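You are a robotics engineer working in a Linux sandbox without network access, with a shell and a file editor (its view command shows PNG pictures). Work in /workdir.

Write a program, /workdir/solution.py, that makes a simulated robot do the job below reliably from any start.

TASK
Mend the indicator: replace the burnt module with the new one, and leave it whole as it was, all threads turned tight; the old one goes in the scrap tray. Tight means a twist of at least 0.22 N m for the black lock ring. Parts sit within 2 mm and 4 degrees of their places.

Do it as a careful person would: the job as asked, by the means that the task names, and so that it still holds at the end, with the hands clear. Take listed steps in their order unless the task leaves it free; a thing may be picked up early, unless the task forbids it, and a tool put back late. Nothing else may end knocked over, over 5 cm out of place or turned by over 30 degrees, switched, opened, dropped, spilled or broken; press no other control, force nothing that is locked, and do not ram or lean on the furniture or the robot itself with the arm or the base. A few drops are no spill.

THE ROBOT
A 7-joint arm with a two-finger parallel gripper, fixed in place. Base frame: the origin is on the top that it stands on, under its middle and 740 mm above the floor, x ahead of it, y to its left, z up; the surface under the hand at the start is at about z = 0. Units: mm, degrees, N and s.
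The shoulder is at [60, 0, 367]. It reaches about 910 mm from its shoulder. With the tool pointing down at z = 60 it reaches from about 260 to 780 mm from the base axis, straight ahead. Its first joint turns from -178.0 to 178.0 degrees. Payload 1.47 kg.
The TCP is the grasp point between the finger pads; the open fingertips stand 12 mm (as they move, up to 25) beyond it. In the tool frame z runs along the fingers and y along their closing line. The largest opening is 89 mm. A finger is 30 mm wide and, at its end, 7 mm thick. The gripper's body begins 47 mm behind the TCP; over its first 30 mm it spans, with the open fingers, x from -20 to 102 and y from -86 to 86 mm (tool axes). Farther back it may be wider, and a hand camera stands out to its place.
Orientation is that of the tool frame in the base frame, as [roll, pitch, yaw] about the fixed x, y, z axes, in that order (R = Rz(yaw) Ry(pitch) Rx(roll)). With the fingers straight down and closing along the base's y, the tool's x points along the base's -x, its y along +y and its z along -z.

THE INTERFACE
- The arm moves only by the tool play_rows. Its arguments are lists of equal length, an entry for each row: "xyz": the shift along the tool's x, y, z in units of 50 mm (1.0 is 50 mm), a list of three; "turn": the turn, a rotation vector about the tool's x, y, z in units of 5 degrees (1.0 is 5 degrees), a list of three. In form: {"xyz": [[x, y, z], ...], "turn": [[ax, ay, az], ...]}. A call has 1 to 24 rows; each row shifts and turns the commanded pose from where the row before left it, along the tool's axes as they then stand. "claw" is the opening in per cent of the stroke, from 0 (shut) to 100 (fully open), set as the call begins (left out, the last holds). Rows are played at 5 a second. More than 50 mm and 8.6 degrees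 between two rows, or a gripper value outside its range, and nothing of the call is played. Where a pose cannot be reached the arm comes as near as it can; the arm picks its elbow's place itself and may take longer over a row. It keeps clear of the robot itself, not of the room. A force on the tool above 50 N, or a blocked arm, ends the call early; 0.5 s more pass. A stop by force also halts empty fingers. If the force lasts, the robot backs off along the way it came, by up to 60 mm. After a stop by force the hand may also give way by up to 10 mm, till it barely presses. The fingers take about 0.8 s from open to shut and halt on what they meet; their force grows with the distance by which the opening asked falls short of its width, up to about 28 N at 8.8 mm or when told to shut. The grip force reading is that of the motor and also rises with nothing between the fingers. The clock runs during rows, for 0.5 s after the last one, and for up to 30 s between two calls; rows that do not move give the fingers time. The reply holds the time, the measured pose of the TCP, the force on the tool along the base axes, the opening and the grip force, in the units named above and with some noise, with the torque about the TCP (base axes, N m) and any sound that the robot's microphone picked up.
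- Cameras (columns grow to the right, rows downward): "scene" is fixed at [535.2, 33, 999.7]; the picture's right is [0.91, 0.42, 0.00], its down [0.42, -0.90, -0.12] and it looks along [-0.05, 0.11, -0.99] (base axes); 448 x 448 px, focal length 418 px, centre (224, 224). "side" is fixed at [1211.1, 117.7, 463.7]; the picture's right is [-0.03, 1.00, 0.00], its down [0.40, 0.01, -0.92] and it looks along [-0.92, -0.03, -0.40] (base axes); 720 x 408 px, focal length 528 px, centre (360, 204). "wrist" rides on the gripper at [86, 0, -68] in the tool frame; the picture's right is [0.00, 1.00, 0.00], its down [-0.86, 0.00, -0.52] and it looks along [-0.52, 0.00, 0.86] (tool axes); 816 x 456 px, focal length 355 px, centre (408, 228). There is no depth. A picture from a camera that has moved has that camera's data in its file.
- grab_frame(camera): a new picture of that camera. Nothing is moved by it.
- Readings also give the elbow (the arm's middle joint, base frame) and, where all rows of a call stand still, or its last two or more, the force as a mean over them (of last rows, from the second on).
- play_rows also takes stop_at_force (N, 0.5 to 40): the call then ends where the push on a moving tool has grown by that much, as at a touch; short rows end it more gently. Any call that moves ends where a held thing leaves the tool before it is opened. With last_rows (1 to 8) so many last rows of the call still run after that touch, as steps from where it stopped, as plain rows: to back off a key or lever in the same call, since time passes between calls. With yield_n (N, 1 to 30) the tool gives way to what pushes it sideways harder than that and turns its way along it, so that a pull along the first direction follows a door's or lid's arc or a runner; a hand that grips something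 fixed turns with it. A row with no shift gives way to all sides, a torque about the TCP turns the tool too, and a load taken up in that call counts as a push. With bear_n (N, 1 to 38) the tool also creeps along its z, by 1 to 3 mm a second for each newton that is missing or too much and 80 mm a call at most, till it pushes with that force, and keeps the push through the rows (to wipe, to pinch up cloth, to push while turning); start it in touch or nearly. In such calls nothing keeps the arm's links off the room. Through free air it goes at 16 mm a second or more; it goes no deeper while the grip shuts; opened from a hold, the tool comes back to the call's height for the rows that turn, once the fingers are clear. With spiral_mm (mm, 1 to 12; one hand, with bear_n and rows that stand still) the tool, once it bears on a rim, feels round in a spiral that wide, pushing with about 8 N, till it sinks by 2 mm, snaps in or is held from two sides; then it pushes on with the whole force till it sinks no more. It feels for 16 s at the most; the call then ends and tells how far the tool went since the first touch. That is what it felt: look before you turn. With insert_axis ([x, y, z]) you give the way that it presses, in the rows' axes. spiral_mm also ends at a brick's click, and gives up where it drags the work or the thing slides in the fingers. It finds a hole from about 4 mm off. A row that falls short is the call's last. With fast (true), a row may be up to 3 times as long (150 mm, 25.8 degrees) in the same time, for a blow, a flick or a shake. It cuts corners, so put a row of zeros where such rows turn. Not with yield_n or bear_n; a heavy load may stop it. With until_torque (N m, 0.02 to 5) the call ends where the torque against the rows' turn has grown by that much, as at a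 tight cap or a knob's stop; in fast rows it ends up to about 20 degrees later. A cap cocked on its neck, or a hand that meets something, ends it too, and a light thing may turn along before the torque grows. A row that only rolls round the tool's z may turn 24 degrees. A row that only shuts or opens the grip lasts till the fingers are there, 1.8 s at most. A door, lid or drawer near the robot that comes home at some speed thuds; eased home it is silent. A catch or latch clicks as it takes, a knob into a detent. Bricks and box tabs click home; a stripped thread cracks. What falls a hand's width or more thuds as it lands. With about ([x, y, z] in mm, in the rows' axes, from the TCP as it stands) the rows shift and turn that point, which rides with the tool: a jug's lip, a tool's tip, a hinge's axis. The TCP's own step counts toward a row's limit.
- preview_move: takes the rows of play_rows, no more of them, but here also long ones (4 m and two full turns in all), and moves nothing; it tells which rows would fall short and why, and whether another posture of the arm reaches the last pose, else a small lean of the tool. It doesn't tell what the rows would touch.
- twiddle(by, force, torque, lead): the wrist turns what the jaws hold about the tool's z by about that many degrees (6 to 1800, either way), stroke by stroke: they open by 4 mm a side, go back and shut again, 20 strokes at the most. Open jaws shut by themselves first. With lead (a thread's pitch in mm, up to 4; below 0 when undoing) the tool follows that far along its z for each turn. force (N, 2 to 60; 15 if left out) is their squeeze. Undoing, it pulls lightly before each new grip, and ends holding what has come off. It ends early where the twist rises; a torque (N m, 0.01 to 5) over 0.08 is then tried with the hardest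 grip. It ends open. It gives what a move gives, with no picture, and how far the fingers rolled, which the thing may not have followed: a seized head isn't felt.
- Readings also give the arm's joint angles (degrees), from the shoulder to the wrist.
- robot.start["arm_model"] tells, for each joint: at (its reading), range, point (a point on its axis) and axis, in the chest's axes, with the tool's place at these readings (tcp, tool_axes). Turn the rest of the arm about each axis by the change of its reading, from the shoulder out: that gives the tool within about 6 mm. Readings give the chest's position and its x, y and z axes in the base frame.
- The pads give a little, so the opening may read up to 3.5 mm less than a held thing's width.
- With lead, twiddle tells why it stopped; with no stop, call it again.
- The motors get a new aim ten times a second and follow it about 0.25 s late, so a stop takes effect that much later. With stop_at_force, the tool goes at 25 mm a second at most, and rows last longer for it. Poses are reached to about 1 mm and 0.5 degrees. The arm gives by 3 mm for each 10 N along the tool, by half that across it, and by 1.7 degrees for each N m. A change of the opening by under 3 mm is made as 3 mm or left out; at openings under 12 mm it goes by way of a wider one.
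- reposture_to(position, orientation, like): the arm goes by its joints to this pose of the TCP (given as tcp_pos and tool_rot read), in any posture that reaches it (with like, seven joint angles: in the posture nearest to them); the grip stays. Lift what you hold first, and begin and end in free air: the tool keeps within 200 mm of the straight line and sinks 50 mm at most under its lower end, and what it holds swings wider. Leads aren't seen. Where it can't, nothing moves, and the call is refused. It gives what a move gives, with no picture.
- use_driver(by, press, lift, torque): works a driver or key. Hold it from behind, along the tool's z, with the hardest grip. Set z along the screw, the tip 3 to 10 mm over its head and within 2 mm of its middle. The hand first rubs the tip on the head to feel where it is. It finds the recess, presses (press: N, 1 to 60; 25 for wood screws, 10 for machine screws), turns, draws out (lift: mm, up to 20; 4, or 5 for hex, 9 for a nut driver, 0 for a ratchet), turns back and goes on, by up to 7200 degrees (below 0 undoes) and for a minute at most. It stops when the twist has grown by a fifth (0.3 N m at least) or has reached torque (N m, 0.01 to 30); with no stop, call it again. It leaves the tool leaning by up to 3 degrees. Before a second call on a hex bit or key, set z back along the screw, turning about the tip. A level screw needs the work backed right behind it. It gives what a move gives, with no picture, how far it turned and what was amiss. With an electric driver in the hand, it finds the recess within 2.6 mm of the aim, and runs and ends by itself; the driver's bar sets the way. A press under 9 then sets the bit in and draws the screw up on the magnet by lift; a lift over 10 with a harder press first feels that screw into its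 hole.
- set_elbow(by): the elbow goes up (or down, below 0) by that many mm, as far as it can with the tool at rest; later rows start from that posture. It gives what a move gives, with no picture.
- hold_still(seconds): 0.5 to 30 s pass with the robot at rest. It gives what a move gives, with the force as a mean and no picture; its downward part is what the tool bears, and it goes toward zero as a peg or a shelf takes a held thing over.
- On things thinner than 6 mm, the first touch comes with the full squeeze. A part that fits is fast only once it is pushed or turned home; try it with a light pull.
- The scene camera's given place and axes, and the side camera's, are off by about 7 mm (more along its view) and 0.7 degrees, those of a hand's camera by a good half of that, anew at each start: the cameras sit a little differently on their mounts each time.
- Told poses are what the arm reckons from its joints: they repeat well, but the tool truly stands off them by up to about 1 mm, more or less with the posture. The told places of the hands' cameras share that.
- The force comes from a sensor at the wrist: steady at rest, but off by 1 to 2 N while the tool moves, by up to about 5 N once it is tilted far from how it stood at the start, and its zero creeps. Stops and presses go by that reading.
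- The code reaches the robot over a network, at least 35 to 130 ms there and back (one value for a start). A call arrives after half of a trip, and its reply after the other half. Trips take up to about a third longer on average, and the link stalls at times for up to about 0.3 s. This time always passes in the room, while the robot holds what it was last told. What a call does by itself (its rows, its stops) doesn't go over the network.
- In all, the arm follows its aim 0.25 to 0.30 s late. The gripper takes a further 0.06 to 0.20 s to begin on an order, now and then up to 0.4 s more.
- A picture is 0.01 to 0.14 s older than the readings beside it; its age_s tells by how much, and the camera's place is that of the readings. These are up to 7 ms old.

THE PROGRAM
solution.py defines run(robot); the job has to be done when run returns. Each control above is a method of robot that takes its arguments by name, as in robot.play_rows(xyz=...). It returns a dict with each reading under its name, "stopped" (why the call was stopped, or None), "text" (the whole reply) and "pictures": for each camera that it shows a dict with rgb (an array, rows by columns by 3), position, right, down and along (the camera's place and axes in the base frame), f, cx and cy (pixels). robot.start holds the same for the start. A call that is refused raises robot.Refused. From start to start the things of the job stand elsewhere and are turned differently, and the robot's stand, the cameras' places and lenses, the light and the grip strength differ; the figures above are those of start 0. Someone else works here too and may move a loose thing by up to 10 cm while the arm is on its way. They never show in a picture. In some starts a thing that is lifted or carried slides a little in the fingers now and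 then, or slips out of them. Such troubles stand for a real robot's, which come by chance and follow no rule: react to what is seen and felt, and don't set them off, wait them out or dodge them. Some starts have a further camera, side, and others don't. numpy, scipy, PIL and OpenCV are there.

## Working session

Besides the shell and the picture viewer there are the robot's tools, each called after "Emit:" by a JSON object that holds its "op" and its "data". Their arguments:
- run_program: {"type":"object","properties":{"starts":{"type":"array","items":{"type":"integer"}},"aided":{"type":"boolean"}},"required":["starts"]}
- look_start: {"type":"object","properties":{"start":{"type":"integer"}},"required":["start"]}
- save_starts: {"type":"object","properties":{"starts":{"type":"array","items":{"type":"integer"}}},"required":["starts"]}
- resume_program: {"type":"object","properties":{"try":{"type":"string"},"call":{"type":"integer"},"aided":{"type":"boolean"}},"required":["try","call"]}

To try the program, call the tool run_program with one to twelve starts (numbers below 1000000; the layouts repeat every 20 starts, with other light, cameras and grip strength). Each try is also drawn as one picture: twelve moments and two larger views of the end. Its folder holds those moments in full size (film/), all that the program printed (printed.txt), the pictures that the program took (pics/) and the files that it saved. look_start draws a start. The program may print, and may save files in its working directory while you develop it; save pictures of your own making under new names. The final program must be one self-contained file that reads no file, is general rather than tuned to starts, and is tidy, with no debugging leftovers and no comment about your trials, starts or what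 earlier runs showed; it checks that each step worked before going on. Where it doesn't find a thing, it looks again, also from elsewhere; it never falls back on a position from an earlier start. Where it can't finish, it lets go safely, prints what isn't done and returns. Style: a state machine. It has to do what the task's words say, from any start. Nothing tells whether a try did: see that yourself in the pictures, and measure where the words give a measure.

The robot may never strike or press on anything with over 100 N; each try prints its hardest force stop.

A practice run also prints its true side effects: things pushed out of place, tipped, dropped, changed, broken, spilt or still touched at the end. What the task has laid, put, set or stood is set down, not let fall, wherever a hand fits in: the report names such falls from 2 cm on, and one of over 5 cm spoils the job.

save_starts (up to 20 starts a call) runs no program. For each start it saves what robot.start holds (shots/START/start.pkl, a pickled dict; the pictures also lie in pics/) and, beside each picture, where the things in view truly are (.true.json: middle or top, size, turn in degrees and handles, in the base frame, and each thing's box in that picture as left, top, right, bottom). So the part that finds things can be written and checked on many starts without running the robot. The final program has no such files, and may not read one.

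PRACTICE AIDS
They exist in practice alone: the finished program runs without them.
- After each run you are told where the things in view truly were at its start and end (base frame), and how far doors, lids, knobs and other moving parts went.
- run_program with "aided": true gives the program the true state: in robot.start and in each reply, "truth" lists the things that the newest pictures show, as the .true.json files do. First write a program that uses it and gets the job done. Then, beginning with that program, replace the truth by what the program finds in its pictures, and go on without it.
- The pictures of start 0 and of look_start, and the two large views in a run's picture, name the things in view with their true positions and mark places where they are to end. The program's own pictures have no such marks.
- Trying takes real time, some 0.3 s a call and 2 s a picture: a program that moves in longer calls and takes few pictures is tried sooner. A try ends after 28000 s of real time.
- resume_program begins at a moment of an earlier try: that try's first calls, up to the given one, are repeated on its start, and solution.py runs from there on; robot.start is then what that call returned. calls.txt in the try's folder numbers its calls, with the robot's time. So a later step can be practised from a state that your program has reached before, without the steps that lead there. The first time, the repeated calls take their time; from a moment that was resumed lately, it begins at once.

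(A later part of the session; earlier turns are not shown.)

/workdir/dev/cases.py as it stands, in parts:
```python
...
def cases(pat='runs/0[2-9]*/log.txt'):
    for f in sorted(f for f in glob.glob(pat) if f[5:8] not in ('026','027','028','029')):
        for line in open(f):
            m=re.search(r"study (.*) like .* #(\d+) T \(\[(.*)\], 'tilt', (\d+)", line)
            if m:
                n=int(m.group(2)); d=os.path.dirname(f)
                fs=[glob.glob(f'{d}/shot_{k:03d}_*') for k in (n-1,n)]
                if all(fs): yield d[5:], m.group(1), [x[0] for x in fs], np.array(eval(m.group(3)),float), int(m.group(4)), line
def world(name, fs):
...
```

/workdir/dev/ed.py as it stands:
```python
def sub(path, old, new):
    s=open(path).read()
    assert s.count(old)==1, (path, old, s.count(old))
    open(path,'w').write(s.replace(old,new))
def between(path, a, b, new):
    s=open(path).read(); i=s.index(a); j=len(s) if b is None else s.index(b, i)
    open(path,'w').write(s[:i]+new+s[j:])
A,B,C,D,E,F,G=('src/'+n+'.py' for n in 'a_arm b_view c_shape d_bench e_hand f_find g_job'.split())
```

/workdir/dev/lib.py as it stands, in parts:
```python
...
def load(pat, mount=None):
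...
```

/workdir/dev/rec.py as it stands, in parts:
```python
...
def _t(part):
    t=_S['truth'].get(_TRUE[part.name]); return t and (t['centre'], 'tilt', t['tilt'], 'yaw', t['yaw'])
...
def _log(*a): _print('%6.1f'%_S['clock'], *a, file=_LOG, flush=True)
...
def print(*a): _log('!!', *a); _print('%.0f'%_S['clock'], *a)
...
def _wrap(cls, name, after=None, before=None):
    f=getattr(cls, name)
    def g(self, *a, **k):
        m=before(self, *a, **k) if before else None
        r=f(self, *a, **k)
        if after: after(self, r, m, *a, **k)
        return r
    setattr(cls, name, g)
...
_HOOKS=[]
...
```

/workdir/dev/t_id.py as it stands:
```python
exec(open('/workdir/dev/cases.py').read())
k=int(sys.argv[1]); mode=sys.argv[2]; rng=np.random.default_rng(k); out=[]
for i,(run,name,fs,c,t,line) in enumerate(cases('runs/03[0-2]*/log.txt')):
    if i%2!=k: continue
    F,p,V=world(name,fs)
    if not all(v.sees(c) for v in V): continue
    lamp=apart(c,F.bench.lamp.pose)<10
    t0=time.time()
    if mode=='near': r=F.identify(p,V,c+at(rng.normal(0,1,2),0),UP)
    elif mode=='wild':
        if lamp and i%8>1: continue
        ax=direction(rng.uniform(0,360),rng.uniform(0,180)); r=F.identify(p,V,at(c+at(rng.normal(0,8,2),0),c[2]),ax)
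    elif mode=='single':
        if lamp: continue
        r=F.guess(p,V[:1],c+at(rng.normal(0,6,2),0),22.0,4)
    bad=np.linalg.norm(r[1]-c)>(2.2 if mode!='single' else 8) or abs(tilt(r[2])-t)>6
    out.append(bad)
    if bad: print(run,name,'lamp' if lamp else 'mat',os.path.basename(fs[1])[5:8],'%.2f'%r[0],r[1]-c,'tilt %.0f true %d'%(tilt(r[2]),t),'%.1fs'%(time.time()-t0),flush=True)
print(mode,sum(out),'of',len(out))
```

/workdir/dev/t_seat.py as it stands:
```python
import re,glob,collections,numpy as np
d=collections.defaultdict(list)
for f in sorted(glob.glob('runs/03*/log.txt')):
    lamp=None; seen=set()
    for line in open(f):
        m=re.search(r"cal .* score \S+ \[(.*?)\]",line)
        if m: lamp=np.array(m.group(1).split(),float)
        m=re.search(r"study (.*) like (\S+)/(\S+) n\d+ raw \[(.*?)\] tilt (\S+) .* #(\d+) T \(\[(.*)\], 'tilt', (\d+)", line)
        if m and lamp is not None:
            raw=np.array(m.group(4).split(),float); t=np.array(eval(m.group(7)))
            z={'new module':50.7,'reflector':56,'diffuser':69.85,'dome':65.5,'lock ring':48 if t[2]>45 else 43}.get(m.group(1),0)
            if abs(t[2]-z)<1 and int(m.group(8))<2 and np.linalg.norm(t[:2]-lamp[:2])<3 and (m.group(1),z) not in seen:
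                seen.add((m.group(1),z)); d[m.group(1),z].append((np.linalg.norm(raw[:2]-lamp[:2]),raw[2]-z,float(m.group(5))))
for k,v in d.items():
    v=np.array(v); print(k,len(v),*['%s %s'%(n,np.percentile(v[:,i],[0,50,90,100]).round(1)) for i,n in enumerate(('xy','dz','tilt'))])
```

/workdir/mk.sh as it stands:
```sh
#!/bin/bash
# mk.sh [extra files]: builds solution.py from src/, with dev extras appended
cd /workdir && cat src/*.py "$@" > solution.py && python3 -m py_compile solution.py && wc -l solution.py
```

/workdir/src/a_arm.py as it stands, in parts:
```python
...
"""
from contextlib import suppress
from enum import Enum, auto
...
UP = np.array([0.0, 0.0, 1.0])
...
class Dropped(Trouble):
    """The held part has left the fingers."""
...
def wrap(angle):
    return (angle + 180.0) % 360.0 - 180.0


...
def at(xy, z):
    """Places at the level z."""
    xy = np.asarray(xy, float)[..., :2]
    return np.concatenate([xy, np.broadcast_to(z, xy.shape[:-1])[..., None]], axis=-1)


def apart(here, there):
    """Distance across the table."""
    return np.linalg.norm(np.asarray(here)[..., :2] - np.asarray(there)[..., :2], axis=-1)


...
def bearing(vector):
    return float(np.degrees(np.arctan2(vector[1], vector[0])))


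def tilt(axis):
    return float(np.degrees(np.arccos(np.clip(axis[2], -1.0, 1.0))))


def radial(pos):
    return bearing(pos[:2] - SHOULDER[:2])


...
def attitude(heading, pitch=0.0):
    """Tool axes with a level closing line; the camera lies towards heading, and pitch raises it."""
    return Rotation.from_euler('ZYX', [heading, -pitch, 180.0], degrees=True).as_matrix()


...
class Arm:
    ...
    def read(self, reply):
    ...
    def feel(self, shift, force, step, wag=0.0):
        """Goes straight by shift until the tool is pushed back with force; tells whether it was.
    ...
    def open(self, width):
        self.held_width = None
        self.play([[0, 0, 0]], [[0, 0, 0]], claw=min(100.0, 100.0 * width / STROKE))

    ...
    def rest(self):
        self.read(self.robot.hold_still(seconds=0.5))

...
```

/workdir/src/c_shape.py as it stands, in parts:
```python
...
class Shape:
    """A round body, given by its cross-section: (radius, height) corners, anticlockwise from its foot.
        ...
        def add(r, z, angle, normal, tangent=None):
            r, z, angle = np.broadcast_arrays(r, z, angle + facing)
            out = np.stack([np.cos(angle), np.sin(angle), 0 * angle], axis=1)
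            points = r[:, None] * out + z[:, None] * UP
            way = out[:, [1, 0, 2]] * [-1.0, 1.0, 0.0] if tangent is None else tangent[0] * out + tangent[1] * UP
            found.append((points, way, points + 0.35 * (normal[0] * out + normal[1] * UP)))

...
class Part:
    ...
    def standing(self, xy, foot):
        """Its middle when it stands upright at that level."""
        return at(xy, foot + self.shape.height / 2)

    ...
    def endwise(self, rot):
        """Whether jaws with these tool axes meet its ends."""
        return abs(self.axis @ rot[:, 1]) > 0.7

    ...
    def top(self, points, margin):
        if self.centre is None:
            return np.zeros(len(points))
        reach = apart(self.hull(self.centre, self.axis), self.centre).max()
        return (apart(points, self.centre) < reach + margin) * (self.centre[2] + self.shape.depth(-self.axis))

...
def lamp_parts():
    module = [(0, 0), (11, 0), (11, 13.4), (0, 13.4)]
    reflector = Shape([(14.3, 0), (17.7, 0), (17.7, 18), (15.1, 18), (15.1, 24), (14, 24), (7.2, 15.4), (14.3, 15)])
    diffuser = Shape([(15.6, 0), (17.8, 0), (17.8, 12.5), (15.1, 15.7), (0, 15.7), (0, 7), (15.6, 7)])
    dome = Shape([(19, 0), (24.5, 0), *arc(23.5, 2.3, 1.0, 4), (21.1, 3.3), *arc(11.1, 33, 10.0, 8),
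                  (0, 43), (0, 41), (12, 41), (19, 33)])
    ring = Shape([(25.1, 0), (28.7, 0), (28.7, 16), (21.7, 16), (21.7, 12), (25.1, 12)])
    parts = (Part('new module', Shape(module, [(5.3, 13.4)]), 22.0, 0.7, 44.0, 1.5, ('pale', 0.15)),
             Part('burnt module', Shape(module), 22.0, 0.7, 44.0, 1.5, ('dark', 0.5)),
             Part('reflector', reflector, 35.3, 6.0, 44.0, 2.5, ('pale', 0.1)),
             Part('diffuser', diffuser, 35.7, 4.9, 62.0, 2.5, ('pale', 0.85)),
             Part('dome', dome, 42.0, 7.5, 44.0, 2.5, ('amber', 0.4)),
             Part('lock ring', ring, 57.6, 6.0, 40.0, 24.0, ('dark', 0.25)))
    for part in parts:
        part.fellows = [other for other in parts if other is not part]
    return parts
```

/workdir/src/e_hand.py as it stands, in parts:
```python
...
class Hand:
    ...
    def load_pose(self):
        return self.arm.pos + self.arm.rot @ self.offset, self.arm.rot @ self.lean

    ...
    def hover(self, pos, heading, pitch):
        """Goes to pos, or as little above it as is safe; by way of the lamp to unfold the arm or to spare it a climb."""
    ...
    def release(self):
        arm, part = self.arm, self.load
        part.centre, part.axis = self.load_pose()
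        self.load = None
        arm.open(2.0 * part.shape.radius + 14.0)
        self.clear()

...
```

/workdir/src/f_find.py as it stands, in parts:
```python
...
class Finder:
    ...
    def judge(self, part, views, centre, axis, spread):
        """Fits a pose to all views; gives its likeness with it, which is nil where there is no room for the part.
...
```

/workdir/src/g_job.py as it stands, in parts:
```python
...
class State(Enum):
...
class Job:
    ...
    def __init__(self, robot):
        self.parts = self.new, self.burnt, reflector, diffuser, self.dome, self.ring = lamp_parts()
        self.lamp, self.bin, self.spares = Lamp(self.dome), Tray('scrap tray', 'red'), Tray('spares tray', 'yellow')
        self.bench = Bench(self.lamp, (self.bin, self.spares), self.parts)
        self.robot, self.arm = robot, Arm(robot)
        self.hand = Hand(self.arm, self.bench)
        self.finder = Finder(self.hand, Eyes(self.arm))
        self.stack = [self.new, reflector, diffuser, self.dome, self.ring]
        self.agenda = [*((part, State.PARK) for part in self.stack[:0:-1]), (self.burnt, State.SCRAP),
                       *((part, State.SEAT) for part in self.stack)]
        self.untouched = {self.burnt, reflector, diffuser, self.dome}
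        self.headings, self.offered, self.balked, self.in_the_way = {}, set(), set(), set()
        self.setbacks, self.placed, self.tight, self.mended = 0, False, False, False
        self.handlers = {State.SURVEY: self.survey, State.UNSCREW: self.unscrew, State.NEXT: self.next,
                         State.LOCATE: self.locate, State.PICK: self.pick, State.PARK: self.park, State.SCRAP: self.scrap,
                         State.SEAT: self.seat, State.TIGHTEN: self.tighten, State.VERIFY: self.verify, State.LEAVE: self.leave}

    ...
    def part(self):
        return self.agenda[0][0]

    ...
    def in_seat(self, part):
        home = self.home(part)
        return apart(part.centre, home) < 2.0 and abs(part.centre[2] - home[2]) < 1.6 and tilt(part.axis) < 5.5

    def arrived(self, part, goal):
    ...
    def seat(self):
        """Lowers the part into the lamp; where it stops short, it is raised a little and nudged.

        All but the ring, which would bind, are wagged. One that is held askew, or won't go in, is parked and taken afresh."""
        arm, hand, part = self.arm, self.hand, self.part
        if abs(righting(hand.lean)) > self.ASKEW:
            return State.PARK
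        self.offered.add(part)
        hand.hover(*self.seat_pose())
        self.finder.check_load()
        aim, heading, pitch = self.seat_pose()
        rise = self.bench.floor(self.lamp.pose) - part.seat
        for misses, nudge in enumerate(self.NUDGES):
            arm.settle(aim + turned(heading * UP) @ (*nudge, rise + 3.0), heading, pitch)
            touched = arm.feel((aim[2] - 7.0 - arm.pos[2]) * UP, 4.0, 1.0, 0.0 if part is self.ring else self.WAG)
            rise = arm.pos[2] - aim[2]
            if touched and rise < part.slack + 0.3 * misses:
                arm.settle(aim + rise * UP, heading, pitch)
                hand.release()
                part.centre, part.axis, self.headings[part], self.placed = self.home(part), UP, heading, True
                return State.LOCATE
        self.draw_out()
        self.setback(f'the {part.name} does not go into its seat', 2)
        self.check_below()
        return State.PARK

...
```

```bash
cd /workdir && cat dev/cases.py; nproc; python3 dev/t_seat.py
```

```text
exec(open('/workdir/dev/lib.py').read())
import re
def cases(pat='runs/0[2-9]*/log.txt'):
    for f in sorted(f for f in glob.glob(pat) if f[5:8] not in ('026','027','028','029')):
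        for line in open(f):
            m=re.search(r"study (.*) like .* #(\d+) T \(\[(.*)\], 'tilt', (\d+)", line)
            if m:
                n=int(m.group(2)); d=os.path.dirname(f)
                fs=[glob.glob(f'{d}/shot_{k:03d}_*') for k in (n-1,n)]
                if all(fs): yield d[5:], m.group(1), [x[0] for x in fs], np.array(eval(m.group(3)),float), int(m.group(4)), line
def world(name, fs):
    V=load(fs[0])+load(fs[1]); d=V[1].d
    parts=lamp_parts(); P={p.name:p for p in parts}
    for n,(c,a) in d['parts'].items(): P[n].centre,P[n].axis=c,a
    lamp=Lamp(P['dome']); lamp.pose=d['lamp']; trays=(Tray('scrap tray','red'),Tray('spares tray','yellow'))
    for t in trays:
        x=d['truth'].get(t.name)
        if x: t.pose=np.array([*x['centre'][:2],x['yaw']],float)
    b=Bench(lamp,trays,parts); b.padded[:]=0; b.relief[:]=0
    F=Finder.__new__(Finder); F.bench=b
    return F,P[name],V
2
('new module', 50.7) 40 xy [0.1 0.5 0.7 0.9] dz [0.4 0.8 1.  2.2] tilt [0.2 3.  3.7 4.2]
('reflector', 56) 37 xy [0.1 0.5 0.8 1.3] dz [-0.7  0.   0.6  0.9] tilt [0.  0.7 1.3 2.3]
('diffuser', 69.85) 34 xy [0.1 0.4 0.7 0.8] dz [-0.6 -0.   0.3  0.5] tilt [0.  0.4 0.8 1. ]
('dome', 65.5) 40 xy [0.1 0.5 1.2 1.8] dz [-0.7  0.   0.2  0.4] tilt [0.  0.4 0.8 1.2]
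('lock ring', 48) 37 xy [0.1 0.3 0.5 0.7] dz [-0.8  0.   0.5  0.7] tilt [0.1 1.5 2.2 2.6]
('lock ring', 43) 31 xy [0.  0.3 0.5 0.6] dz [-0.7 -0.   0.5  0.7] tilt [0.3 1.5 2.  2.7]
```

```bash
cd /workdir && python3 - <<'E'
import pickle,cv2,numpy as np,glob
ims=[]
for n in (27,28,31,32):
    f=glob.glob('runs/039_start307/shot_%03d_*'%n)[0]
    d=pickle.load(open(f,'rb')); im=cv2.imdecode(d['png'],1)
    p=d['pic']; c=np.array(d['truth']['new module']['centre'])
    l=np.array([p['right'],p['down'],p['along']])@(c-p['position']); u,v=int(p['cx']+p['f']*l[0]/l[2]),int(p['cy']+p['f']*l[1]/l[2])
    ims.append(cv2.resize(im[v-50:v+50,u-50:u+50,::-1],None,fx=4,fy=4,interpolation=cv2.INTER_CUBIC))
cv2.imwrite('pics/mod.png',np.hstack(ims))
E
```

```text
(no output)
```

View /workdir/pics/mod.png

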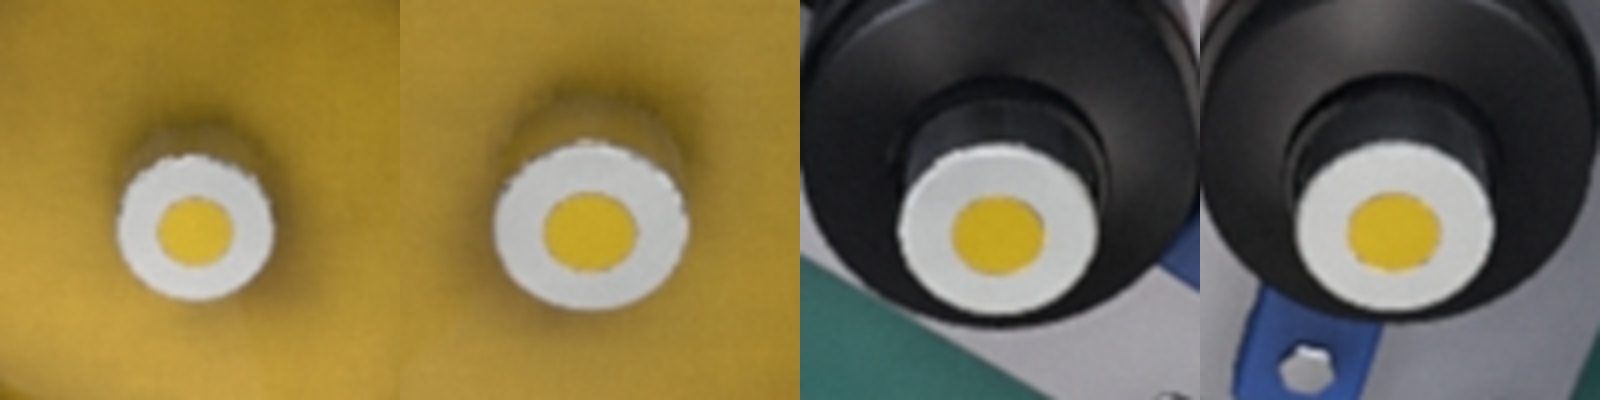

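```bash
cd /workdir && cat dev/lib.py; cat > dev/t_mod.py <<'E'
exec(open('/workdir/dev/cases.py').read())
C=[]; seen=set()
for run,name,fs,c,t,line in cases('runs/03*/log.txt'):
    if name!='new module' or t>1: continue
    key=(run,c[2]>40)
    if key in seen or (abs(c[2]-51)>0.6 and abs(c[2]-11)>0.6): continue
    seen.add(key); C.append((run,world(name,fs),c))
print(len(C))
models={'now':([(0,0),(11,0),(11,13.4),(0,13.4)],[(5.3,13.4)]),
 'h14':([(0,0),(11,0),(11,14),(0,14)],[(5.3,14)]),
 'h14 m14.5':([(0,0),(11,0),(11,14),(0,14)],[(5.3,14.5)]),
 'h14 m5.5':([(0,0),(11,0),(11,14),(0,14)],[(5.5,14.0)]),
 'h14 r11.2':([(0,0),(11.2,0),(11.2,14),(0,14)],[(5.4,14.0)]),
 'h13.4 m14.2':([(0,0),(11,0),(11,13.4),(0,13.4)],[(5.3,14.2)]),
}
for k,(sec,marks) in models.items():
    R={True:[],False:[]}
    for run,(F,p,V),c in C:
        p.shape=Shape(sec,marks); foot=44 if c[2]>40 else 4
        s,cc,a=F.judge(p,V,p.standing(c,foot),UP,F.FIRM)
        R[c[2]>40].append((s,cc[2]-p.standing(c,foot)[2],tilt(a),apart(cc,c)))
    for w in R: print(k,'seat' if w else 'tray',*['%s %s'%(n,np.percentile(np.array(R[w])[:,i],[0,10,50,90,100]).round(2)) for i,n in enumerate(('like','dz','tilt','xy'))],flush=True)
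E
python3 dev/t_mod.py; grep -n "study" runs/039_start307/log.txt | head -5 | cut -c1-200;  grep -n "study" runs/038_start307/log.txt | cut -c1-200
```

```text
import glob, json, sys, os, pickle, time
for f in sorted(glob.glob('/workdir/src/*.py')): exec(compile(open(f).read(), f, 'exec'))
np.set_printoptions(precision=2,suppress=True,linewidth=180)
def pic(path):
    c=json.load(open(path.replace('.png','.json')))
    c={k:(np.array(v) if isinstance(v,list) else v) for k,v in c.items()}
    c['rgb']=cv2.cvtColor(cv2.imread(path),cv2.COLOR_BGR2RGB); return c
def wview(path, width=88.8, mount=None):
    p=pic(path); right,down,along=p['right'],p['down'],p['along']
    rot=np.stack([-0.519*along-0.855*down,right,0.855*along-0.519*down],1)
    v=View(p,None,(p['position']-rot@np.array([86.4,0,-67.7]),rot,width)); v.label=os.path.basename(path)
    if mount is not None: v.remount(mount)
    return v
def load(pat, mount=None):
    out=[]
    for f in sorted(glob.glob(pat)):
        d=pickle.load(open(f,'rb'))
        if 'png' in d: d['pic']['rgb']=cv2.imdecode(d['png'],1)
        v=View(d['pic'],d.get('eye'),(d['pos'],d['rot'],d['width']) if d['pic']['rgb'].shape[1]==816 else None)
        m=d.get('mount') if mount is None else mount
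        if m is not None and v.hand is not None: v.remount(m)
        v.truth=d['truth']; v.label=os.path.basename(f)[5:-4]; v.d=d; out.append(v)
    return out
def overlay(v, P, box=None, k=3, col=(255,0,255), im=None, pad=25, gamma=.8):
    uv=v.project(P)
    if box is None: box=(int(max(0,uv[:,0].min()-pad)),int(max(0,uv[:,1].min()-pad)),int(uv[:,0].max()+pad),int(uv[:,1].max()+pad))
    if im is None: im=crop(v,box,k,gamma)
    for u in ((uv-box[:2]+.5)*k-.5): cv2.circle(im,(int(round(u[0])),int(round(u[1]))),0 if k<3 else 1,col,-1)
    return im
def crop(v,box,k=2,gamma=.8):
    im=cv2.resize((255*np.clip(v.rgb[box[1]:box[3],box[0]:box[2]]/255,0,1)**gamma).astype(np.uint8),None,fx=k,fy=k,interpolation=cv2.INTER_CUBIC if k>=1 else cv2.INTER_AREA)
    cv2.putText(im,getattr(v,'label',''),(3,12),0,.4,(255,255,0),1); return im
def sheet(ims, cols, path='/tmp/a.png'):
    w=max(i.shape[1] for i in ims); h=max(i.shape[0] for i in ims); M=np.zeros((h*((len(ims)+cols-1)//cols),w*min(cols,len(ims)),3),np.uint8)
    for k,i in enumerate(ims): M[k//cols*h:k//cols*h+i.shape[0],k%cols*w:k%cols*w+i.shape[1]]=i
    cv2.imwrite(path,M[...,::-1])
TRUE={'new module':'new module','burnt module':'burnt module','reflector':'reflector cup','diffuser':'white diffuser','dome':'amber dome','lock ring':'black lock ring'}
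PART=dict(zip(('new','burnt','refl','diff','dome','ring'),lamp_parts()))
65: 309.2   study new module like 0.83/0.83 n4 raw [692.01  61.46  12.69] tilt 0.0 -> [692.01  61.46  12.69] #28 T ([692.0, 61.0, 11.0], 'tilt', 0, 'yaw', -172.0)
75: 351.8   study new module like 0.96/0.96 n4 raw [500.26 119.97  52.92] tilt 2.9 -> [500.26 119.97  52.92] #32 T ([500.0, 120.0, 51.0], 'tilt', 0, 'yaw', -159.0)
87: 391.3   study new module like 0.93/0.93 n4 raw [499.81 120.61  52.67] tilt 3.0 -> [499.81 120.61  52.67] #36 T ([500.0, 121.0, 51.0], 'tilt', 0, 'yaw', -158.0)
102: 446.4   study new module like 0.93/0.93 n4 raw [500.05 120.49  52.79] tilt 3.0 -> [500.05 120.49  52.79] #40 T ([500.0, 120.0, 51.0], 'tilt', 0, 'yaw', -157.0)
116: 493.2   study new module like 0.93/0.93 n4 raw [499.59 120.58  52.6 ] tilt 3.2 -> [499.59 120.58  52.6 ] #44 T ([500.0, 120.0, 51.0], 'tilt', 0, 'yaw', -156.0)bash: 13025 Killed                     python3 dev/t_mod.py
grep: runs/038_start307/log.txt: No such file or directory
```

```bash
cd /workdir; free -m; cat > dev/t_mod.py <<'E'
exec(open('/workdir/dev/cases.py').read())
import collections
models={'now':([(0,0),(11,0),(11,13.4),(0,13.4)],[(5.3,13.4)]),
 'h14':([(0,0),(11,0),(11,14),(0,14)],[(5.3,14)]),
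 'h14 m14.5':([(0,0),(11,0),(11,14),(0,14)],[(5.3,14.5)]),
 'h14 m5.5':([(0,0),(11,0),(11,14),(0,14)],[(5.5,14.0)]),
 'h14 r11.2':([(0,0),(11.2,0),(11.2,14),(0,14)],[(5.4,14.0)]),
 'h13.4 m14.2':([(0,0),(11,0),(11,13.4),(0,13.4)],[(5.3,14.2)]),
}
shapes={k:Shape(*v) for k,v in models.items()}
R=collections.defaultdict(list); seen=set()
for run,name,fs,c,t,line in cases('runs/03*/log.txt'):
    if name!='new module' or t>1: continue
    key=(run,c[2]>40)
    if key in seen or (abs(c[2]-51)>0.6 and abs(c[2]-11)>0.6): continue
    seen.add(key); F,p,V=world(name,fs)
    for k in shapes:
        p.shape=shapes[k]; foot=44 if c[2]>40 else 4
        s,cc,a=F.judge(p,V,p.standing(c,foot),UP,F.FIRM)
        R[k,'seat' if c[2]>40 else 'tray'].append((s,cc[2]-p.standing(c,foot)[2],tilt(a),apart(cc,c)))
    del F,p,V
    import gc; gc.collect()
for k in sorted(R): print(*k,len(R[k]),*['%s %s'%(n,np.percentile(np.array(R[k])[:,i],[0,10,50,90,100]).round(2)) for i,n in enumerate(('like','dz','tilt','xy'))],flush=True)
E
timeout 550 python3 dev/t_mod.py
```

```text
               total        used        free      shared  buff/cache   available
Mem:            3984         257        3822          13          56        3726
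Swap:              0           0           0
h13.4 m14.2 seat 40 like [0.87 0.9  0.93 0.95 0.97] dz [0.1  0.33 0.55 0.85 2.23] tilt [1.45 2.33 3.01 3.73 3.96] xy [0.06 0.23 0.51 0.97 1.23]
h13.4 m14.2 tray 40 like [0.78 0.79 0.83 0.88 0.91] dz [-0.17  0.15  0.58  1.06  1.91] tilt [0. 0. 0. 0. 0.] xy [0.06 0.2  0.63 1.24 1.56]
h14 seat 40 like [0.89 0.9  0.92 0.94 0.96] dz [-0.23 -0.03  0.15  0.39  1.6 ] tilt [0.22 1.48 3.12 3.66 4.38] xy [0.1  0.25 0.54 0.85 1.24]
h14 tray 40 like [0.78 0.79 0.83 0.87 0.88] dz [-0.52 -0.27  0.15  0.58  1.42] tilt [0. 0. 0. 0. 0.] xy [0.06 0.17 0.61 1.17 1.57]
h14 m14.5 seat 40 like [0.89 0.9  0.92 0.93 0.96] dz [-0.28 -0.16  0.06  0.36  1.59] tilt [1.46 1.92 3.01 3.67 4.04] xy [0.05 0.23 0.52 0.88 1.24]
h14 m14.5 tray 40 like [0.77 0.79 0.83 0.86 0.88] dz [-0.63 -0.37  0.04  0.46  1.34] tilt [0. 0. 0. 0. 0.] xy [0.06 0.19 0.65 1.18 1.57]
h14 m5.5 seat 40 like [0.88 0.9  0.92 0.94 0.95] dz [-0.25 -0.14  0.11  0.39  1.62] tilt [0.02 1.85 3.19 3.87 4.4 ] xy [0.1  0.26 0.5  0.85 1.21]
h14 m5.5 tray 40 like [0.78 0.79 0.83 0.87 0.88] dz [-0.62 -0.35  0.06  0.54  1.17] tilt [0. 0. 0. 0. 0.] xy [0.08 0.14 0.6  1.15 1.56]
h14 r11.2 seat 40 like [0.87 0.88 0.91 0.94 0.95] dz [-0.64 -0.42 -0.25 -0.    1.17] tilt [0.94 1.21 1.85 2.47 3.61] xy [0.16 0.2  0.57 0.9  1.24]
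h14 r11.2 tray 40 like [0.77 0.78 0.82 0.85 0.86] dz [-0.93 -0.65 -0.13  0.28  0.75] tilt [0. 0. 0. 0. 0.] xy [0.12 0.17 0.61 1.18 1.46]
now seat 40 like [0.88 0.9  0.92 0.94 0.97] dz [0.38 0.56 0.76 1.   2.21] tilt [0.17 1.41 2.92 3.73 4.2 ] xy [0.19 0.26 0.48 0.9  1.23]
now tray 40 like [0.78 0.8  0.84 0.88 0.91] dz [-0.    0.33  0.75  1.19  1.99] tilt [0. 0. 0. 0. 0.] xy [0.05 0.18 0.62 1.18 1.58]
```

```bash
cd /workdir && rm -rf old/src9 && cp -r src old/src9 && python3 - <<'E'
exec(open('dev/ed.py').read())
sub(C,"module = [(0, 0), (11, 0), (11, 13.4), (0, 13.4)]","module = [(0, 0), (11.1, 0), (11.1, 14), (0, 14)]")
sub(C,"Shape(module, [(5.3, 13.4)]), 22.0, 0.7,","Shape(module, [(5.4, 14)]), 22.0, 1.0,")
sub(C,"Shape(module), 22.0, 0.7,","Shape(module), 22.0, 1.0,")
sub(A,"from contextlib import suppress","from collections import Counter\nfrom contextlib import suppress")
sub(G,"""        home = self.home(part)
        return apart(part.centre, home) < 2.0 and abs(part.centre[2] - home[2]) < 1.6 and tilt(part.axis) < 5.5
""","""        \"\"\"Whether it shows upright in its place; with more leeway once it has been felt to be there repeatedly.\"\"\"
        home, leeway = self.home(part), 1.0 + 0.2 * np.clip(self.felt_home[part] - 1, 0, 2)
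        return apart(part.centre, home) < 2.4 * leeway and abs(part.centre[2] - home[2]) < 2.0 * leeway and tilt(part.axis) < 5.5
""")
sub(G,"        self.headings, self.offered, self.balked, self.in_the_way = {}, set(), set(), set()\n",
      "        self.headings, self.felt_home = {}, Counter()\n        self.offered, self.balked, self.in_the_way = set(), set(), set()\n")
sub(G,"""                hand.release()
                part.centre, part.axis, self.headings[part], self.placed = self.home(part), UP, heading, True
""","""                hand.release()
                self.felt_home[part] += 1
                part.centre, part.axis, self.headings[part], self.placed = self.home(part), UP, heading, True
""")
E
./mk.sh; (timeout 570 python3 dev/t_id.py 0 near > /tmp/id0.txt 2>&1 &) ; timeout 570 python3 dev/t_id.py 1 near > /tmp/id1.txt 2>&1; sleep 5; cat /tmp/id0.txt /tmp/id1.txt
```

```text
1586 solution.py
near 0 of 168
near 0 of 167
```

```bash
cd /workdir && ./mk.sh dev/rec.py && cat dev/x_drop.py && ls dev && df -h /workdir | tail -1
```

```text
1663 solution.py

def _hook(j):
    rng=np.random.default_rng(int(abs(j.arm.pos[0]*1000+j.arm.pos[1]*77))); done=set()
    def wrap_state(state, chance):
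        f=j.handlers[state]
        def g():
            arm, hand, part=j.arm, j.hand, j.part
            if (part,state) in done or j.goal is not state: return f()
            done.add((part,state))
            if rng.uniform()>chance: return f()
            j.setbacks=0
            if state is State.SEAT: j.offered.add(part)
            xy=at(j.lamp.pose,0)+rng.uniform(8,48)*direction(rng.uniform(0,360))
            heading=radial(xy); hand.hover(xy-at(attitude(heading)@hand.offset,0), heading, 0.0)
            arm.move(arm.pos+rng.uniform(0,8)*UP, heading)
            c=hand.load_pose()[0]; arm.open(2*part.shape.radius+14); arm.rest(); arm.rest()
            j.robot.grab_frame(camera='wrist')
            _log('DROP', part.name, state.name, 'from', c, 'local', j.lamp.local(j.lamp.pose,c), '->', _t(part))
            raise Dropped('provoked')
        j.handlers[state]=g
    wrap_state(State.SEAT, 0.7); wrap_state(State.PARK, 0.25); wrap_state(State.SCRAP, 0.5)
_HOOKS.append(_hook)
base.py
cases.py
ed.py
exp_common.py
geo.py
kin.py
lib.py
mont.py
pm.py
rec.py
t1.py
t10.py
t11.py
t2.py
t3.py
t4.py
t5.py
t6.py
t7.py
t8.py
t9.py
t_flip.py
t_flip2.py
t_id.py
t_lie.py
t_mod.py
t_ph.py
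t_scores.py
t_seat.py
t_traylow.py
t_true.py
t_twin.py
t_twin2.py
x_dome.py
x_drop.py
x_fit.py
x_hung.py
x_sum.py
x_unit.py
x_wedge.py
/dev/vda        252G   11G   71G  14% /
```

Emit:
{"op": "run_program", "data": {"starts": [307], "aided": true}}

```text
start 307: the program ran to its end; ended at 671 s after 433 calls; force stops 0; side effects: none; picture: runs/040_start307/film.png
truly, at the start (base frame, mm): new module middle [692.0, 61.0, 11.0], turned -172.0 degrees; amber dome middle [500.0, 120.0, 65.0], turned 180.0 degrees; black lock ring middle [500.0, 120.0, 43.0], turned 180.0 degrees; scrap top [280.0, 30.0, 4.0], turned 180.0 degrees; scrap tray middle [280.0, 30.0, 10.0], turned 180.0 degrees
truly, at the end (base frame, mm): new module middle [500.0, 120.0, 51.0], turned -161.0 degrees; amber dome middle [500.0, 120.0, 65.0], turned -180.0 degrees; black lock ring middle [500.0, 120.0, 43.0], turned 158.0 degrees; burnt module middle [301.0, 32.0, 11.0], turned 174.0 degrees; scrap top [280.0, 30.0, 4.0], turned 180.0 degrees; spares tray middle [692.0, 61.0, 10.0], turned -172.0 degrees; leaflet middle [487.0, -167.0, 133.0], turned -174.0 degrees; scrap tray middle [280.0, 30.0, 10.0], turned 180.0 degrees
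671 the indicator is mended
```

View /workdir/runs/040_start307/film.png

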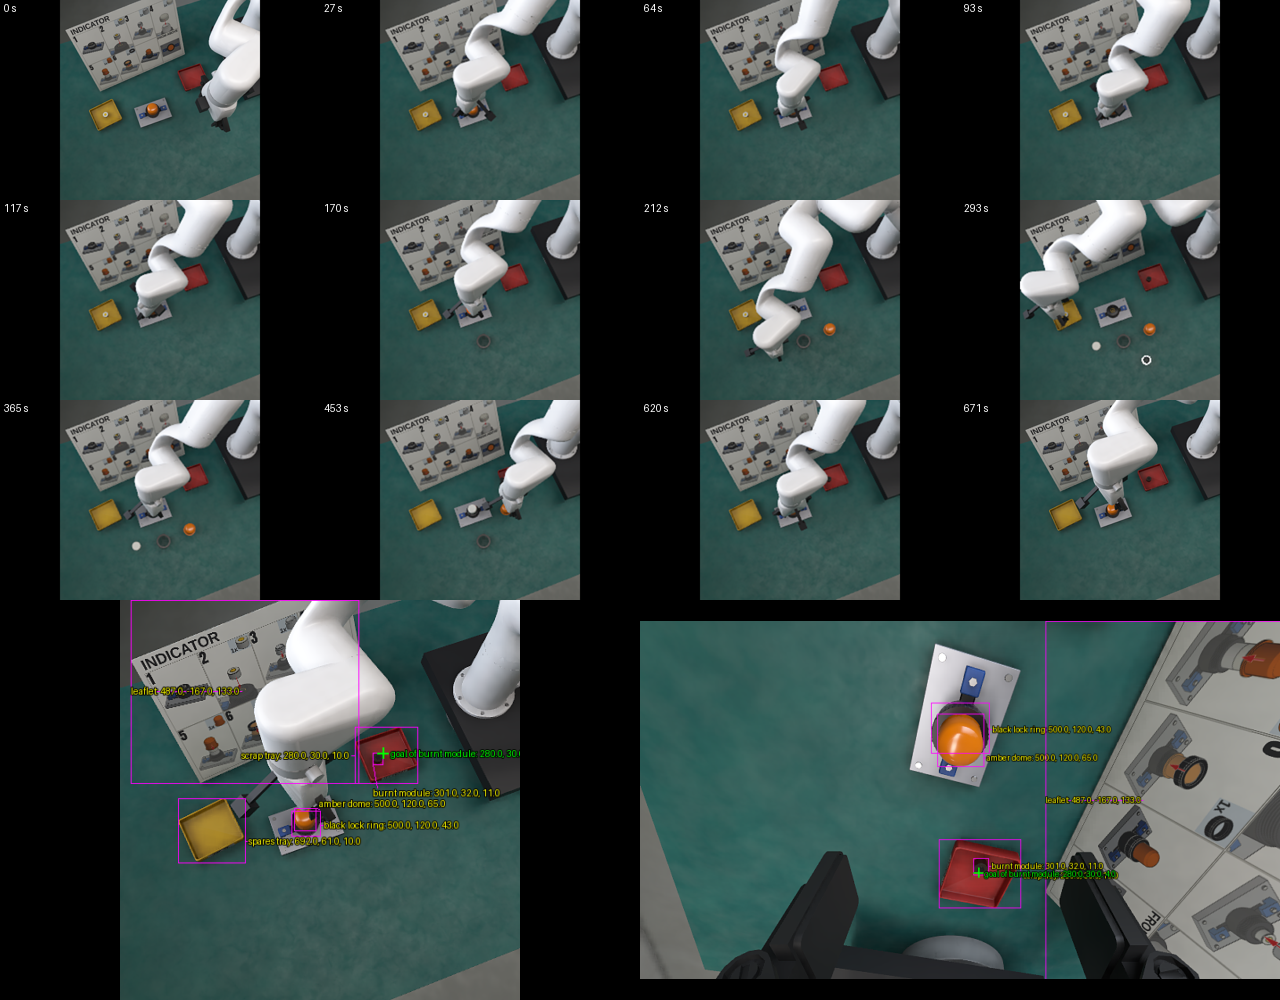

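```bash
cd /workdir && grep -n "study\|!!\|tight\|STOP" runs/040_start307/log.txt | cut -c1-230; cat dev/x_wedge.py; cat runs/040_start307/printed.txt
```

```text
65: 295.6   study new module like 0.81/0.81 n4 raw [691.92  61.43  10.92] tilt 0.0 -> [691.92  61.43  10.92] #28 T ([692.0, 61.0, 11.0], 'tilt', 0, 'yaw', -172.0)
75: 336.8   study new module like 0.94/0.94 n4 raw [500.68 119.84  51.34] tilt 2.6 -> [500.68 119.84  51.34] #32 T ([500.0, 120.0, 51.0], 'tilt', 0, 'yaw', -161.0)
77: 346.8   study reflector like 0.79/0.79 n4 raw [440.33 350.27  11.84] tilt 0.0 -> [440.33 350.27  11.84] #34 T ([441.0, 350.0, 12.0], 'tilt', 0, 'yaw', 166.0)
85: 386.6   study reflector like 0.72/0.72 n4 raw [500.51 120.41  56.02] tilt 0.7 -> [500.51 120.41  56.02] #38 T ([501.0, 120.0, 56.0], 'tilt', 0, 'yaw', -179.0)
87: 395.3   study diffuser like 0.86/0.86 n4 raw [610.66 229.94   8.05] tilt 0.0 -> [610.66 229.94   8.05] #40 T ([611.0, 230.0, 8.0], 'tilt', 0, 'yaw', 166.0)
95: 430.4   study diffuser like 0.80/0.80 n4 raw [500.56 120.6   69.93] tilt 0.7 -> [500.56 120.6   69.93] #44 T ([501.0, 120.0, 70.0], 'tilt', 0, 'yaw', -179.0)
97: 440.0   study dome like 0.00/0.16 n45 raw [376.55 179.01  32.54] tilt 47.2 -> [376.55 179.01  32.54] #46 T ([362.0, 155.0, 21.0], 'tilt', 0, 'yaw', 166.0)
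98: 453.8   study dome like 0.95/0.95 n4 raw [362.21 154.72  21.99] tilt 0.0 -> [362.21 154.72  21.99] #48 T ([362.0, 155.0, 21.0], 'tilt', 0, 'yaw', 166.0)
106: 497.5   study dome like 0.92/0.92 n4 raw [500.62 120.11  65.74] tilt 0.6 -> [500.62 120.11  65.74] #52 T ([500.0, 120.0, 65.0], 'tilt', 0, 'yaw', -179.0)
108: 507.6   study lock ring like 0.73/0.73 n4 raw [499.95 249.79   7.89] tilt 0.0 -> [499.95 249.79   7.89] #54 T ([500.0, 250.0, 8.0], 'tilt', 0, 'yaw', -5.0)
116: 550.6   study lock ring like 0.76/0.76 n4 raw [499.77 119.97  48.54] tilt 1.3 -> [499.77 119.97  48.54] #58 T ([500.0, 120.0, 48.0], 'tilt', 0, 'yaw', -18.0)
125: 646.3   tight (0.44,) True [-0.07, 0.27, 0.34, 0.47, 0.5, 0.63] from ([500.0, 120.0, 43.0], 'tilt', 0, 'yaw', 164.0) to ([500.0, 120.0, 43.0], 'tilt', 0, 'yaw', 158.0)
128: 659.8   study lock ring like 0.76/0.76 n4 raw [500.   119.9   42.73] tilt 2.3 -> [500.   119.9   42.73] #60 T ([500.0, 120.0, 43.0], 'tilt', 0, 'yaw', 158.0)
129: 668.4   study dome like 0.95/0.95 n4 raw [500.83 119.99  65.1 ] tilt 0.2 -> [500.83 119.99  65.1 ] #62 T ([500.0, 120.0, 65.0], 'tilt', 0, 'yaw', -180.0)
131: 671.3 !! the indicator is mended

def _tz(name):
    t=_S['truth'].get(name); return t and (t['centre'][2], t['tilt'])
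def _hook(j):
    def exp():
        arm, hand, part=j.arm, j.hand, j.ring
        _S['save']=False
        rng=np.random.default_rng(int(abs(j.lamp.pose[0]*1000)))
        top=j.bench.floor(j.lamp.pose)+3.0-part.seat; heading=radial(j.lamp.pose); home=j.home(part)
        pos=home+(fingertip(part.width)-part.bite)*UP; opening=2*part.shape.radius+14
        def peek():
            j.robot.grab_frame(camera='wrist'); return _tz('black lock ring'), _tz('amber dome')
        for trial in range(22):
            aim=home-attitude(heading)@hand.offset
            if abs(wrap(arm.heading-heading))>10: arm.move(aim+(top+3)*UP, heading)
            r=rng.uniform(0.8,1.7); a=heading+rng.choice([0,180])+rng.uniform(-50,50)
            arm.settle(aim+r*direction(a)+(33 if trial else top)*UP, heading)
            arm.feel((aim[2]-7-arm.pos[2])*UP, 4.0, 1.0); h=h0=arm.pos[2]-aim[2]
            if h>26:
                arm.feel((aim[2]-7-arm.pos[2])*UP, 8.0, 1.0); h=arm.pos[2]-aim[2]
            before=peek()
            if h>26 and trial%2:
                _log('TRIAL ledge r %.1f h %.1f %.1f'%(r,h0,h), before); arm.move(at(arm.pos, aim[2]+33), heading); continue
            arm.open(opening); hand.load=None; arm.rest(); after=peek()
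            _log('TRIAL', 'seat' if h<2.5 else 'LEDGE' if h>26 else 'WEDGE', 'r %.1f h %.1f %.1f'%(r,h0,h), before, '->', after)
            z=after[0][0]
            if z>50:
                arm.settle(at(pos, pos[2]+z-48), heading); arm.shut(); hand.hold(part, at(home,z), UP); b=peek()
                arm.feel((pos[2]-7-arm.pos[2])*UP, 4.0, 1.0, 7.5*(trial//2%2)); h=arm.pos[2]-pos[2]
                arm.open(opening); hand.load=None; arm.rest(); after=peek()
                _log('   AGAIN wag', trial//2%2, b, 'h %.1f'%h, '->', after)
                if after[0][0]>50: break
            arm.move(pos+2*UP, heading); arm.settle(pos, heading)
            hand.squeeze(part); hand.hold(part, home-((home-arm.pos)@arm.rot[:,1])*arm.rot[:,1], UP)
            if arm.feel((pos[2]+36-arm.pos[2])*UP, 15.0, 1.0): _log('STICKS'); break
            t=peek()
            if t[1][0]>67:
                _log('DRAG', t); break
        j.agenda=[]; return State.END
    j.handlers[State.PARK]=exp
_HOOKS.append(_hook)
671 the indicator is mended
```

```bash
cd /workdir && cat > dev/x_gap.py <<'E'

def _hook(j):
    f=j.handlers[State.SEAT]; done=[]
    def g():
        arm, hand, part=j.arm, j.hand, j.part
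        if part is j.stack[1]:
            _log('TEST OVER'); j.agenda=[]; return State.END
        if done: return f()
        done.append(1)
        rng=np.random.default_rng(int(_tm.time()))
        line=np.linspace(at(j.lamp.pose,0),at(j.spares.pose,0),200); free=line[j.bench.top(line,0.0,part)<=0]
        xy=free.mean(axis=0); way=bearing(line[-1]-line[0])
        _log('GAP', apart(free[0],free[-1]))
        heading=min((way+90,way-90),key=lambda h: abs(wrap(h-radial(xy))))+rng.uniform(-10,10)
        pitch=55.0
        hand.hover(xy-at(attitude(heading,pitch)@hand.offset,0), heading, pitch)
        arm.feel((24-hand.load_pose()[0][2])*UP, 4.0, 3.0)
        c=hand.load_pose()[0]; arm.open(30); arm.rest(); arm.rest()
        j.robot.grab_frame(camera='wrist')
        _log('DROP', part.name, 'from', c, '->', _t(part))
        raise Dropped('provoked')
    j.handlers[State.SEAT]=g
    p=j.handlers[State.PICK]
    def q():
        if j.part is j.stack[1] and j.goal is State.SEAT:
            _log('TEST OVER'); j.agenda=[]; return State.END
        return p()
    j.handlers[State.PICK]=q
_HOOKS.append(_hook)
_wrap(Hand,'grip_pose',lambda s,r,m,part,w:_log('  grip',part.name,r,'ends' if part.endwise(attitude(r[1],r[2])) else ''))
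E
./mk.sh dev/rec.py dev/x_gap.py
```

```text
1693 solution.py
```

Emit:
{"op": "run_program", "data": {"starts": [310,210,230,250], "aided": true}}

```text
start 310: the program ran to its end; ended at 592 s after 369 calls; force stops 0; side effects: none; picture: runs/041_start310/film.png
truly, at the start (base frame, mm): new module middle [652.0, -40.0, 11.0], turned 169.0 degrees; amber dome middle [500.0, 20.0, 65.0], turned 180.0 degrees; black lock ring middle [500.0, 20.0, 43.0], turned 180.0 degrees; scrap top [280.0, -70.0, 4.0], turned 180.0 degrees; spares tray middle [652.0, -40.0, 10.0], turned 169.0 degrees
truly, at the end (base frame, mm): new module middle [500.0, 19.0, 51.0], turned -122.0 degrees; reflector cup middle [501.0, -80.0, 12.0], turned -165.0 degrees; white diffuser middle [400.0, 210.0, 8.0], turned 165.0 degrees; amber dome middle [620.0, 141.0, 21.0], turned 165.0 degrees; black lock ring middle [501.0, 151.0, 8.0], turned 3.0 degrees; burnt module middle [280.0, -69.0, 11.0], turned 129.0 degrees; scrap top [280.0, -70.0, 4.0], turned 180.0 degrees; spares tray middle [657.0, -41.0, 10.0], turned 169.0 degrees; leaflet middle [579.0, -278.0, 133.0], turned 178.0 degrees; scrap tray middle [280.0, -70.0, 10.0], turned 180.0 degrees
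346 seat: provoked
387 pick: the fingers shut at 0 mm
408 pick: the fingers shut at 0 mm
431 pick: the fingers shut at 0 mm
455 pick: the fingers shut at 0 mm
479 pick: the fingers shut at 0 mm
504 pick: the fingers shut at 0 mm
550 the new module has to be taken again
592 not done: the lock ring is not seen to be home and tight

start 210: the program ran to its end; ended at 460 s after 277 calls; force stops 0; side effects: none; picture: runs/041_start210/film.png
truly, at the start (base frame, mm): new module middle [652.0, -40.0, 11.0], turned 169.0 degrees; amber dome middle [500.0, 20.0, 65.0], turned 180.0 degrees; black lock ring middle [500.0, 20.0, 43.0], turned 180.0 degrees; scrap top [280.0, -70.0, 4.0], turned 180.0 degrees; leaflet middle [579.0, -278.0, 133.0], turned 178.0 degrees; scrap tray middle [280.0, -70.0, 10.0], turned 180.0 degrees; spares tray middle [652.0, -40.0, 10.0], turned 169.0 degrees
truly, at the end (base frame, mm): new module middle [501.0, 20.0, 51.0], turned -104.0 degrees; reflector cup middle [501.0, -79.0, 12.0], turned -165.0 degrees; white diffuser middle [400.0, 220.0, 8.0], turned 164.0 degrees; amber dome middle [620.0, 140.0, 21.0], turned 164.0 degrees; black lock ring middle [499.0, 149.0, 8.0], turned -3.0 degrees; burnt module middle [300.0, -73.0, 11.0], turned -171.0 degrees; scrap top [280.0, -70.0, 4.0], turned 180.0 degrees; spares tray middle [658.0, -42.0, 10.0], turned 169.0 degrees; leaflet middle [579.0, -278.0, 133.0], turned 178.0 degrees; scrap tray middle [280.0, -70.0, 10.0], turned 180.0 degrees
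348 seat: provoked
413 the new module has to be taken again
460 not done: the lock ring is not seen to be home and tight

start 230: the program ran to its end; ended at 539 s after 330 calls; force stops 0; side effects: none; picture: runs/041_start230/film.png
truly, at the start (base frame, mm): new module middle [652.0, -40.0, 11.0], turned 169.0 degrees; amber dome middle [500.0, 20.0, 65.0], turned 180.0 degrees; black lock ring middle [500.0, 20.0, 43.0], turned 180.0 degrees; scrap top [280.0, -70.0, 4.0], turned 180.0 degrees; scrap tray middle [280.0, -70.0, 10.0], turned 180.0 degrees; spares tray middle [652.0, -40.0, 10.0], turned 169.0 degrees; leaflet middle [579.0, -278.0, 133.0], turned 178.0 degrees
truly, at the end (base frame, mm): new module middle [500.0, 19.0, 51.0], turned -128.0 degrees; reflector cup middle [501.0, -79.0, 12.0], turned -165.0 degrees; white diffuser middle [400.0, 210.0, 8.0], turned 162.0 degrees; amber dome middle [621.0, 139.0, 21.0], turned 165.0 degrees; black lock ring middle [500.0, 149.0, 8.0], turned -9.0 degrees; burnt module middle [301.0, -68.0, 11.0], turned -170.0 degrees; scrap top [280.0, -70.0, 4.0], turned 180.0 degrees; spares tray middle [654.0, -41.0, 10.0], turned 169.0 degrees; leaflet middle [579.0, -278.0, 133.0], turned 178.0 degrees; scrap tray middle [280.0, -70.0, 10.0], turned 180.0 degrees
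354 seat: provoked
394 pick: the fingers shut at 0 mm
418 pick: the fingers shut at 0 mm
444 pick: the fingers shut at 0 mm
491 the new module has to be taken again
539 not done: the lock ring is not seen to be home and tight

start 250: the program ran to its end; ended at 465 s after 277 calls; force stops 0; side effects: none; picture: runs/041_start250/film.png
truly, at the start (base frame, mm): new module middle [652.0, -40.0, 11.0], turned 169.0 degrees; amber dome middle [500.0, 20.0, 65.0], turned 180.0 degrees; black lock ring middle [500.0, 20.0, 43.0], turned 180.0 degrees; scrap top [280.0, -70.0, 4.0], turned 180.0 degrees; scrap tray middle [280.0, -70.0, 10.0], turned 180.0 degrees; leaflet middle [579.0, -278.0, 133.0], turned 178.0 degrees
truly, at the end (base frame, mm): new module middle [500.0, 20.0, 51.0], turned -121.0 degrees; reflector cup middle [499.0, -80.0, 12.0], turned -165.0 degrees; white diffuser middle [399.0, 211.0, 8.0], turned 165.0 degrees; amber dome middle [620.0, 141.0, 21.0], turned 164.0 degrees; black lock ring middle [500.0, 151.0, 8.0], turned -2.0 degrees; burnt module middle [304.0, -71.0, 11.0], turned -171.0 degrees; scrap top [280.0, -70.0, 4.0], turned 180.0 degrees; spares tray middle [658.0, -41.0, 10.0], turned 169.0 degrees; leaflet middle [579.0, -278.0, 133.0], turned 178.0 degrees; scrap tray middle [280.0, -70.0, 10.0], turned 180.0 degrees
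356 seat: provoked
420 the new module has to be taken again
464 not done: the lock ring is not seen to be home and tight
```

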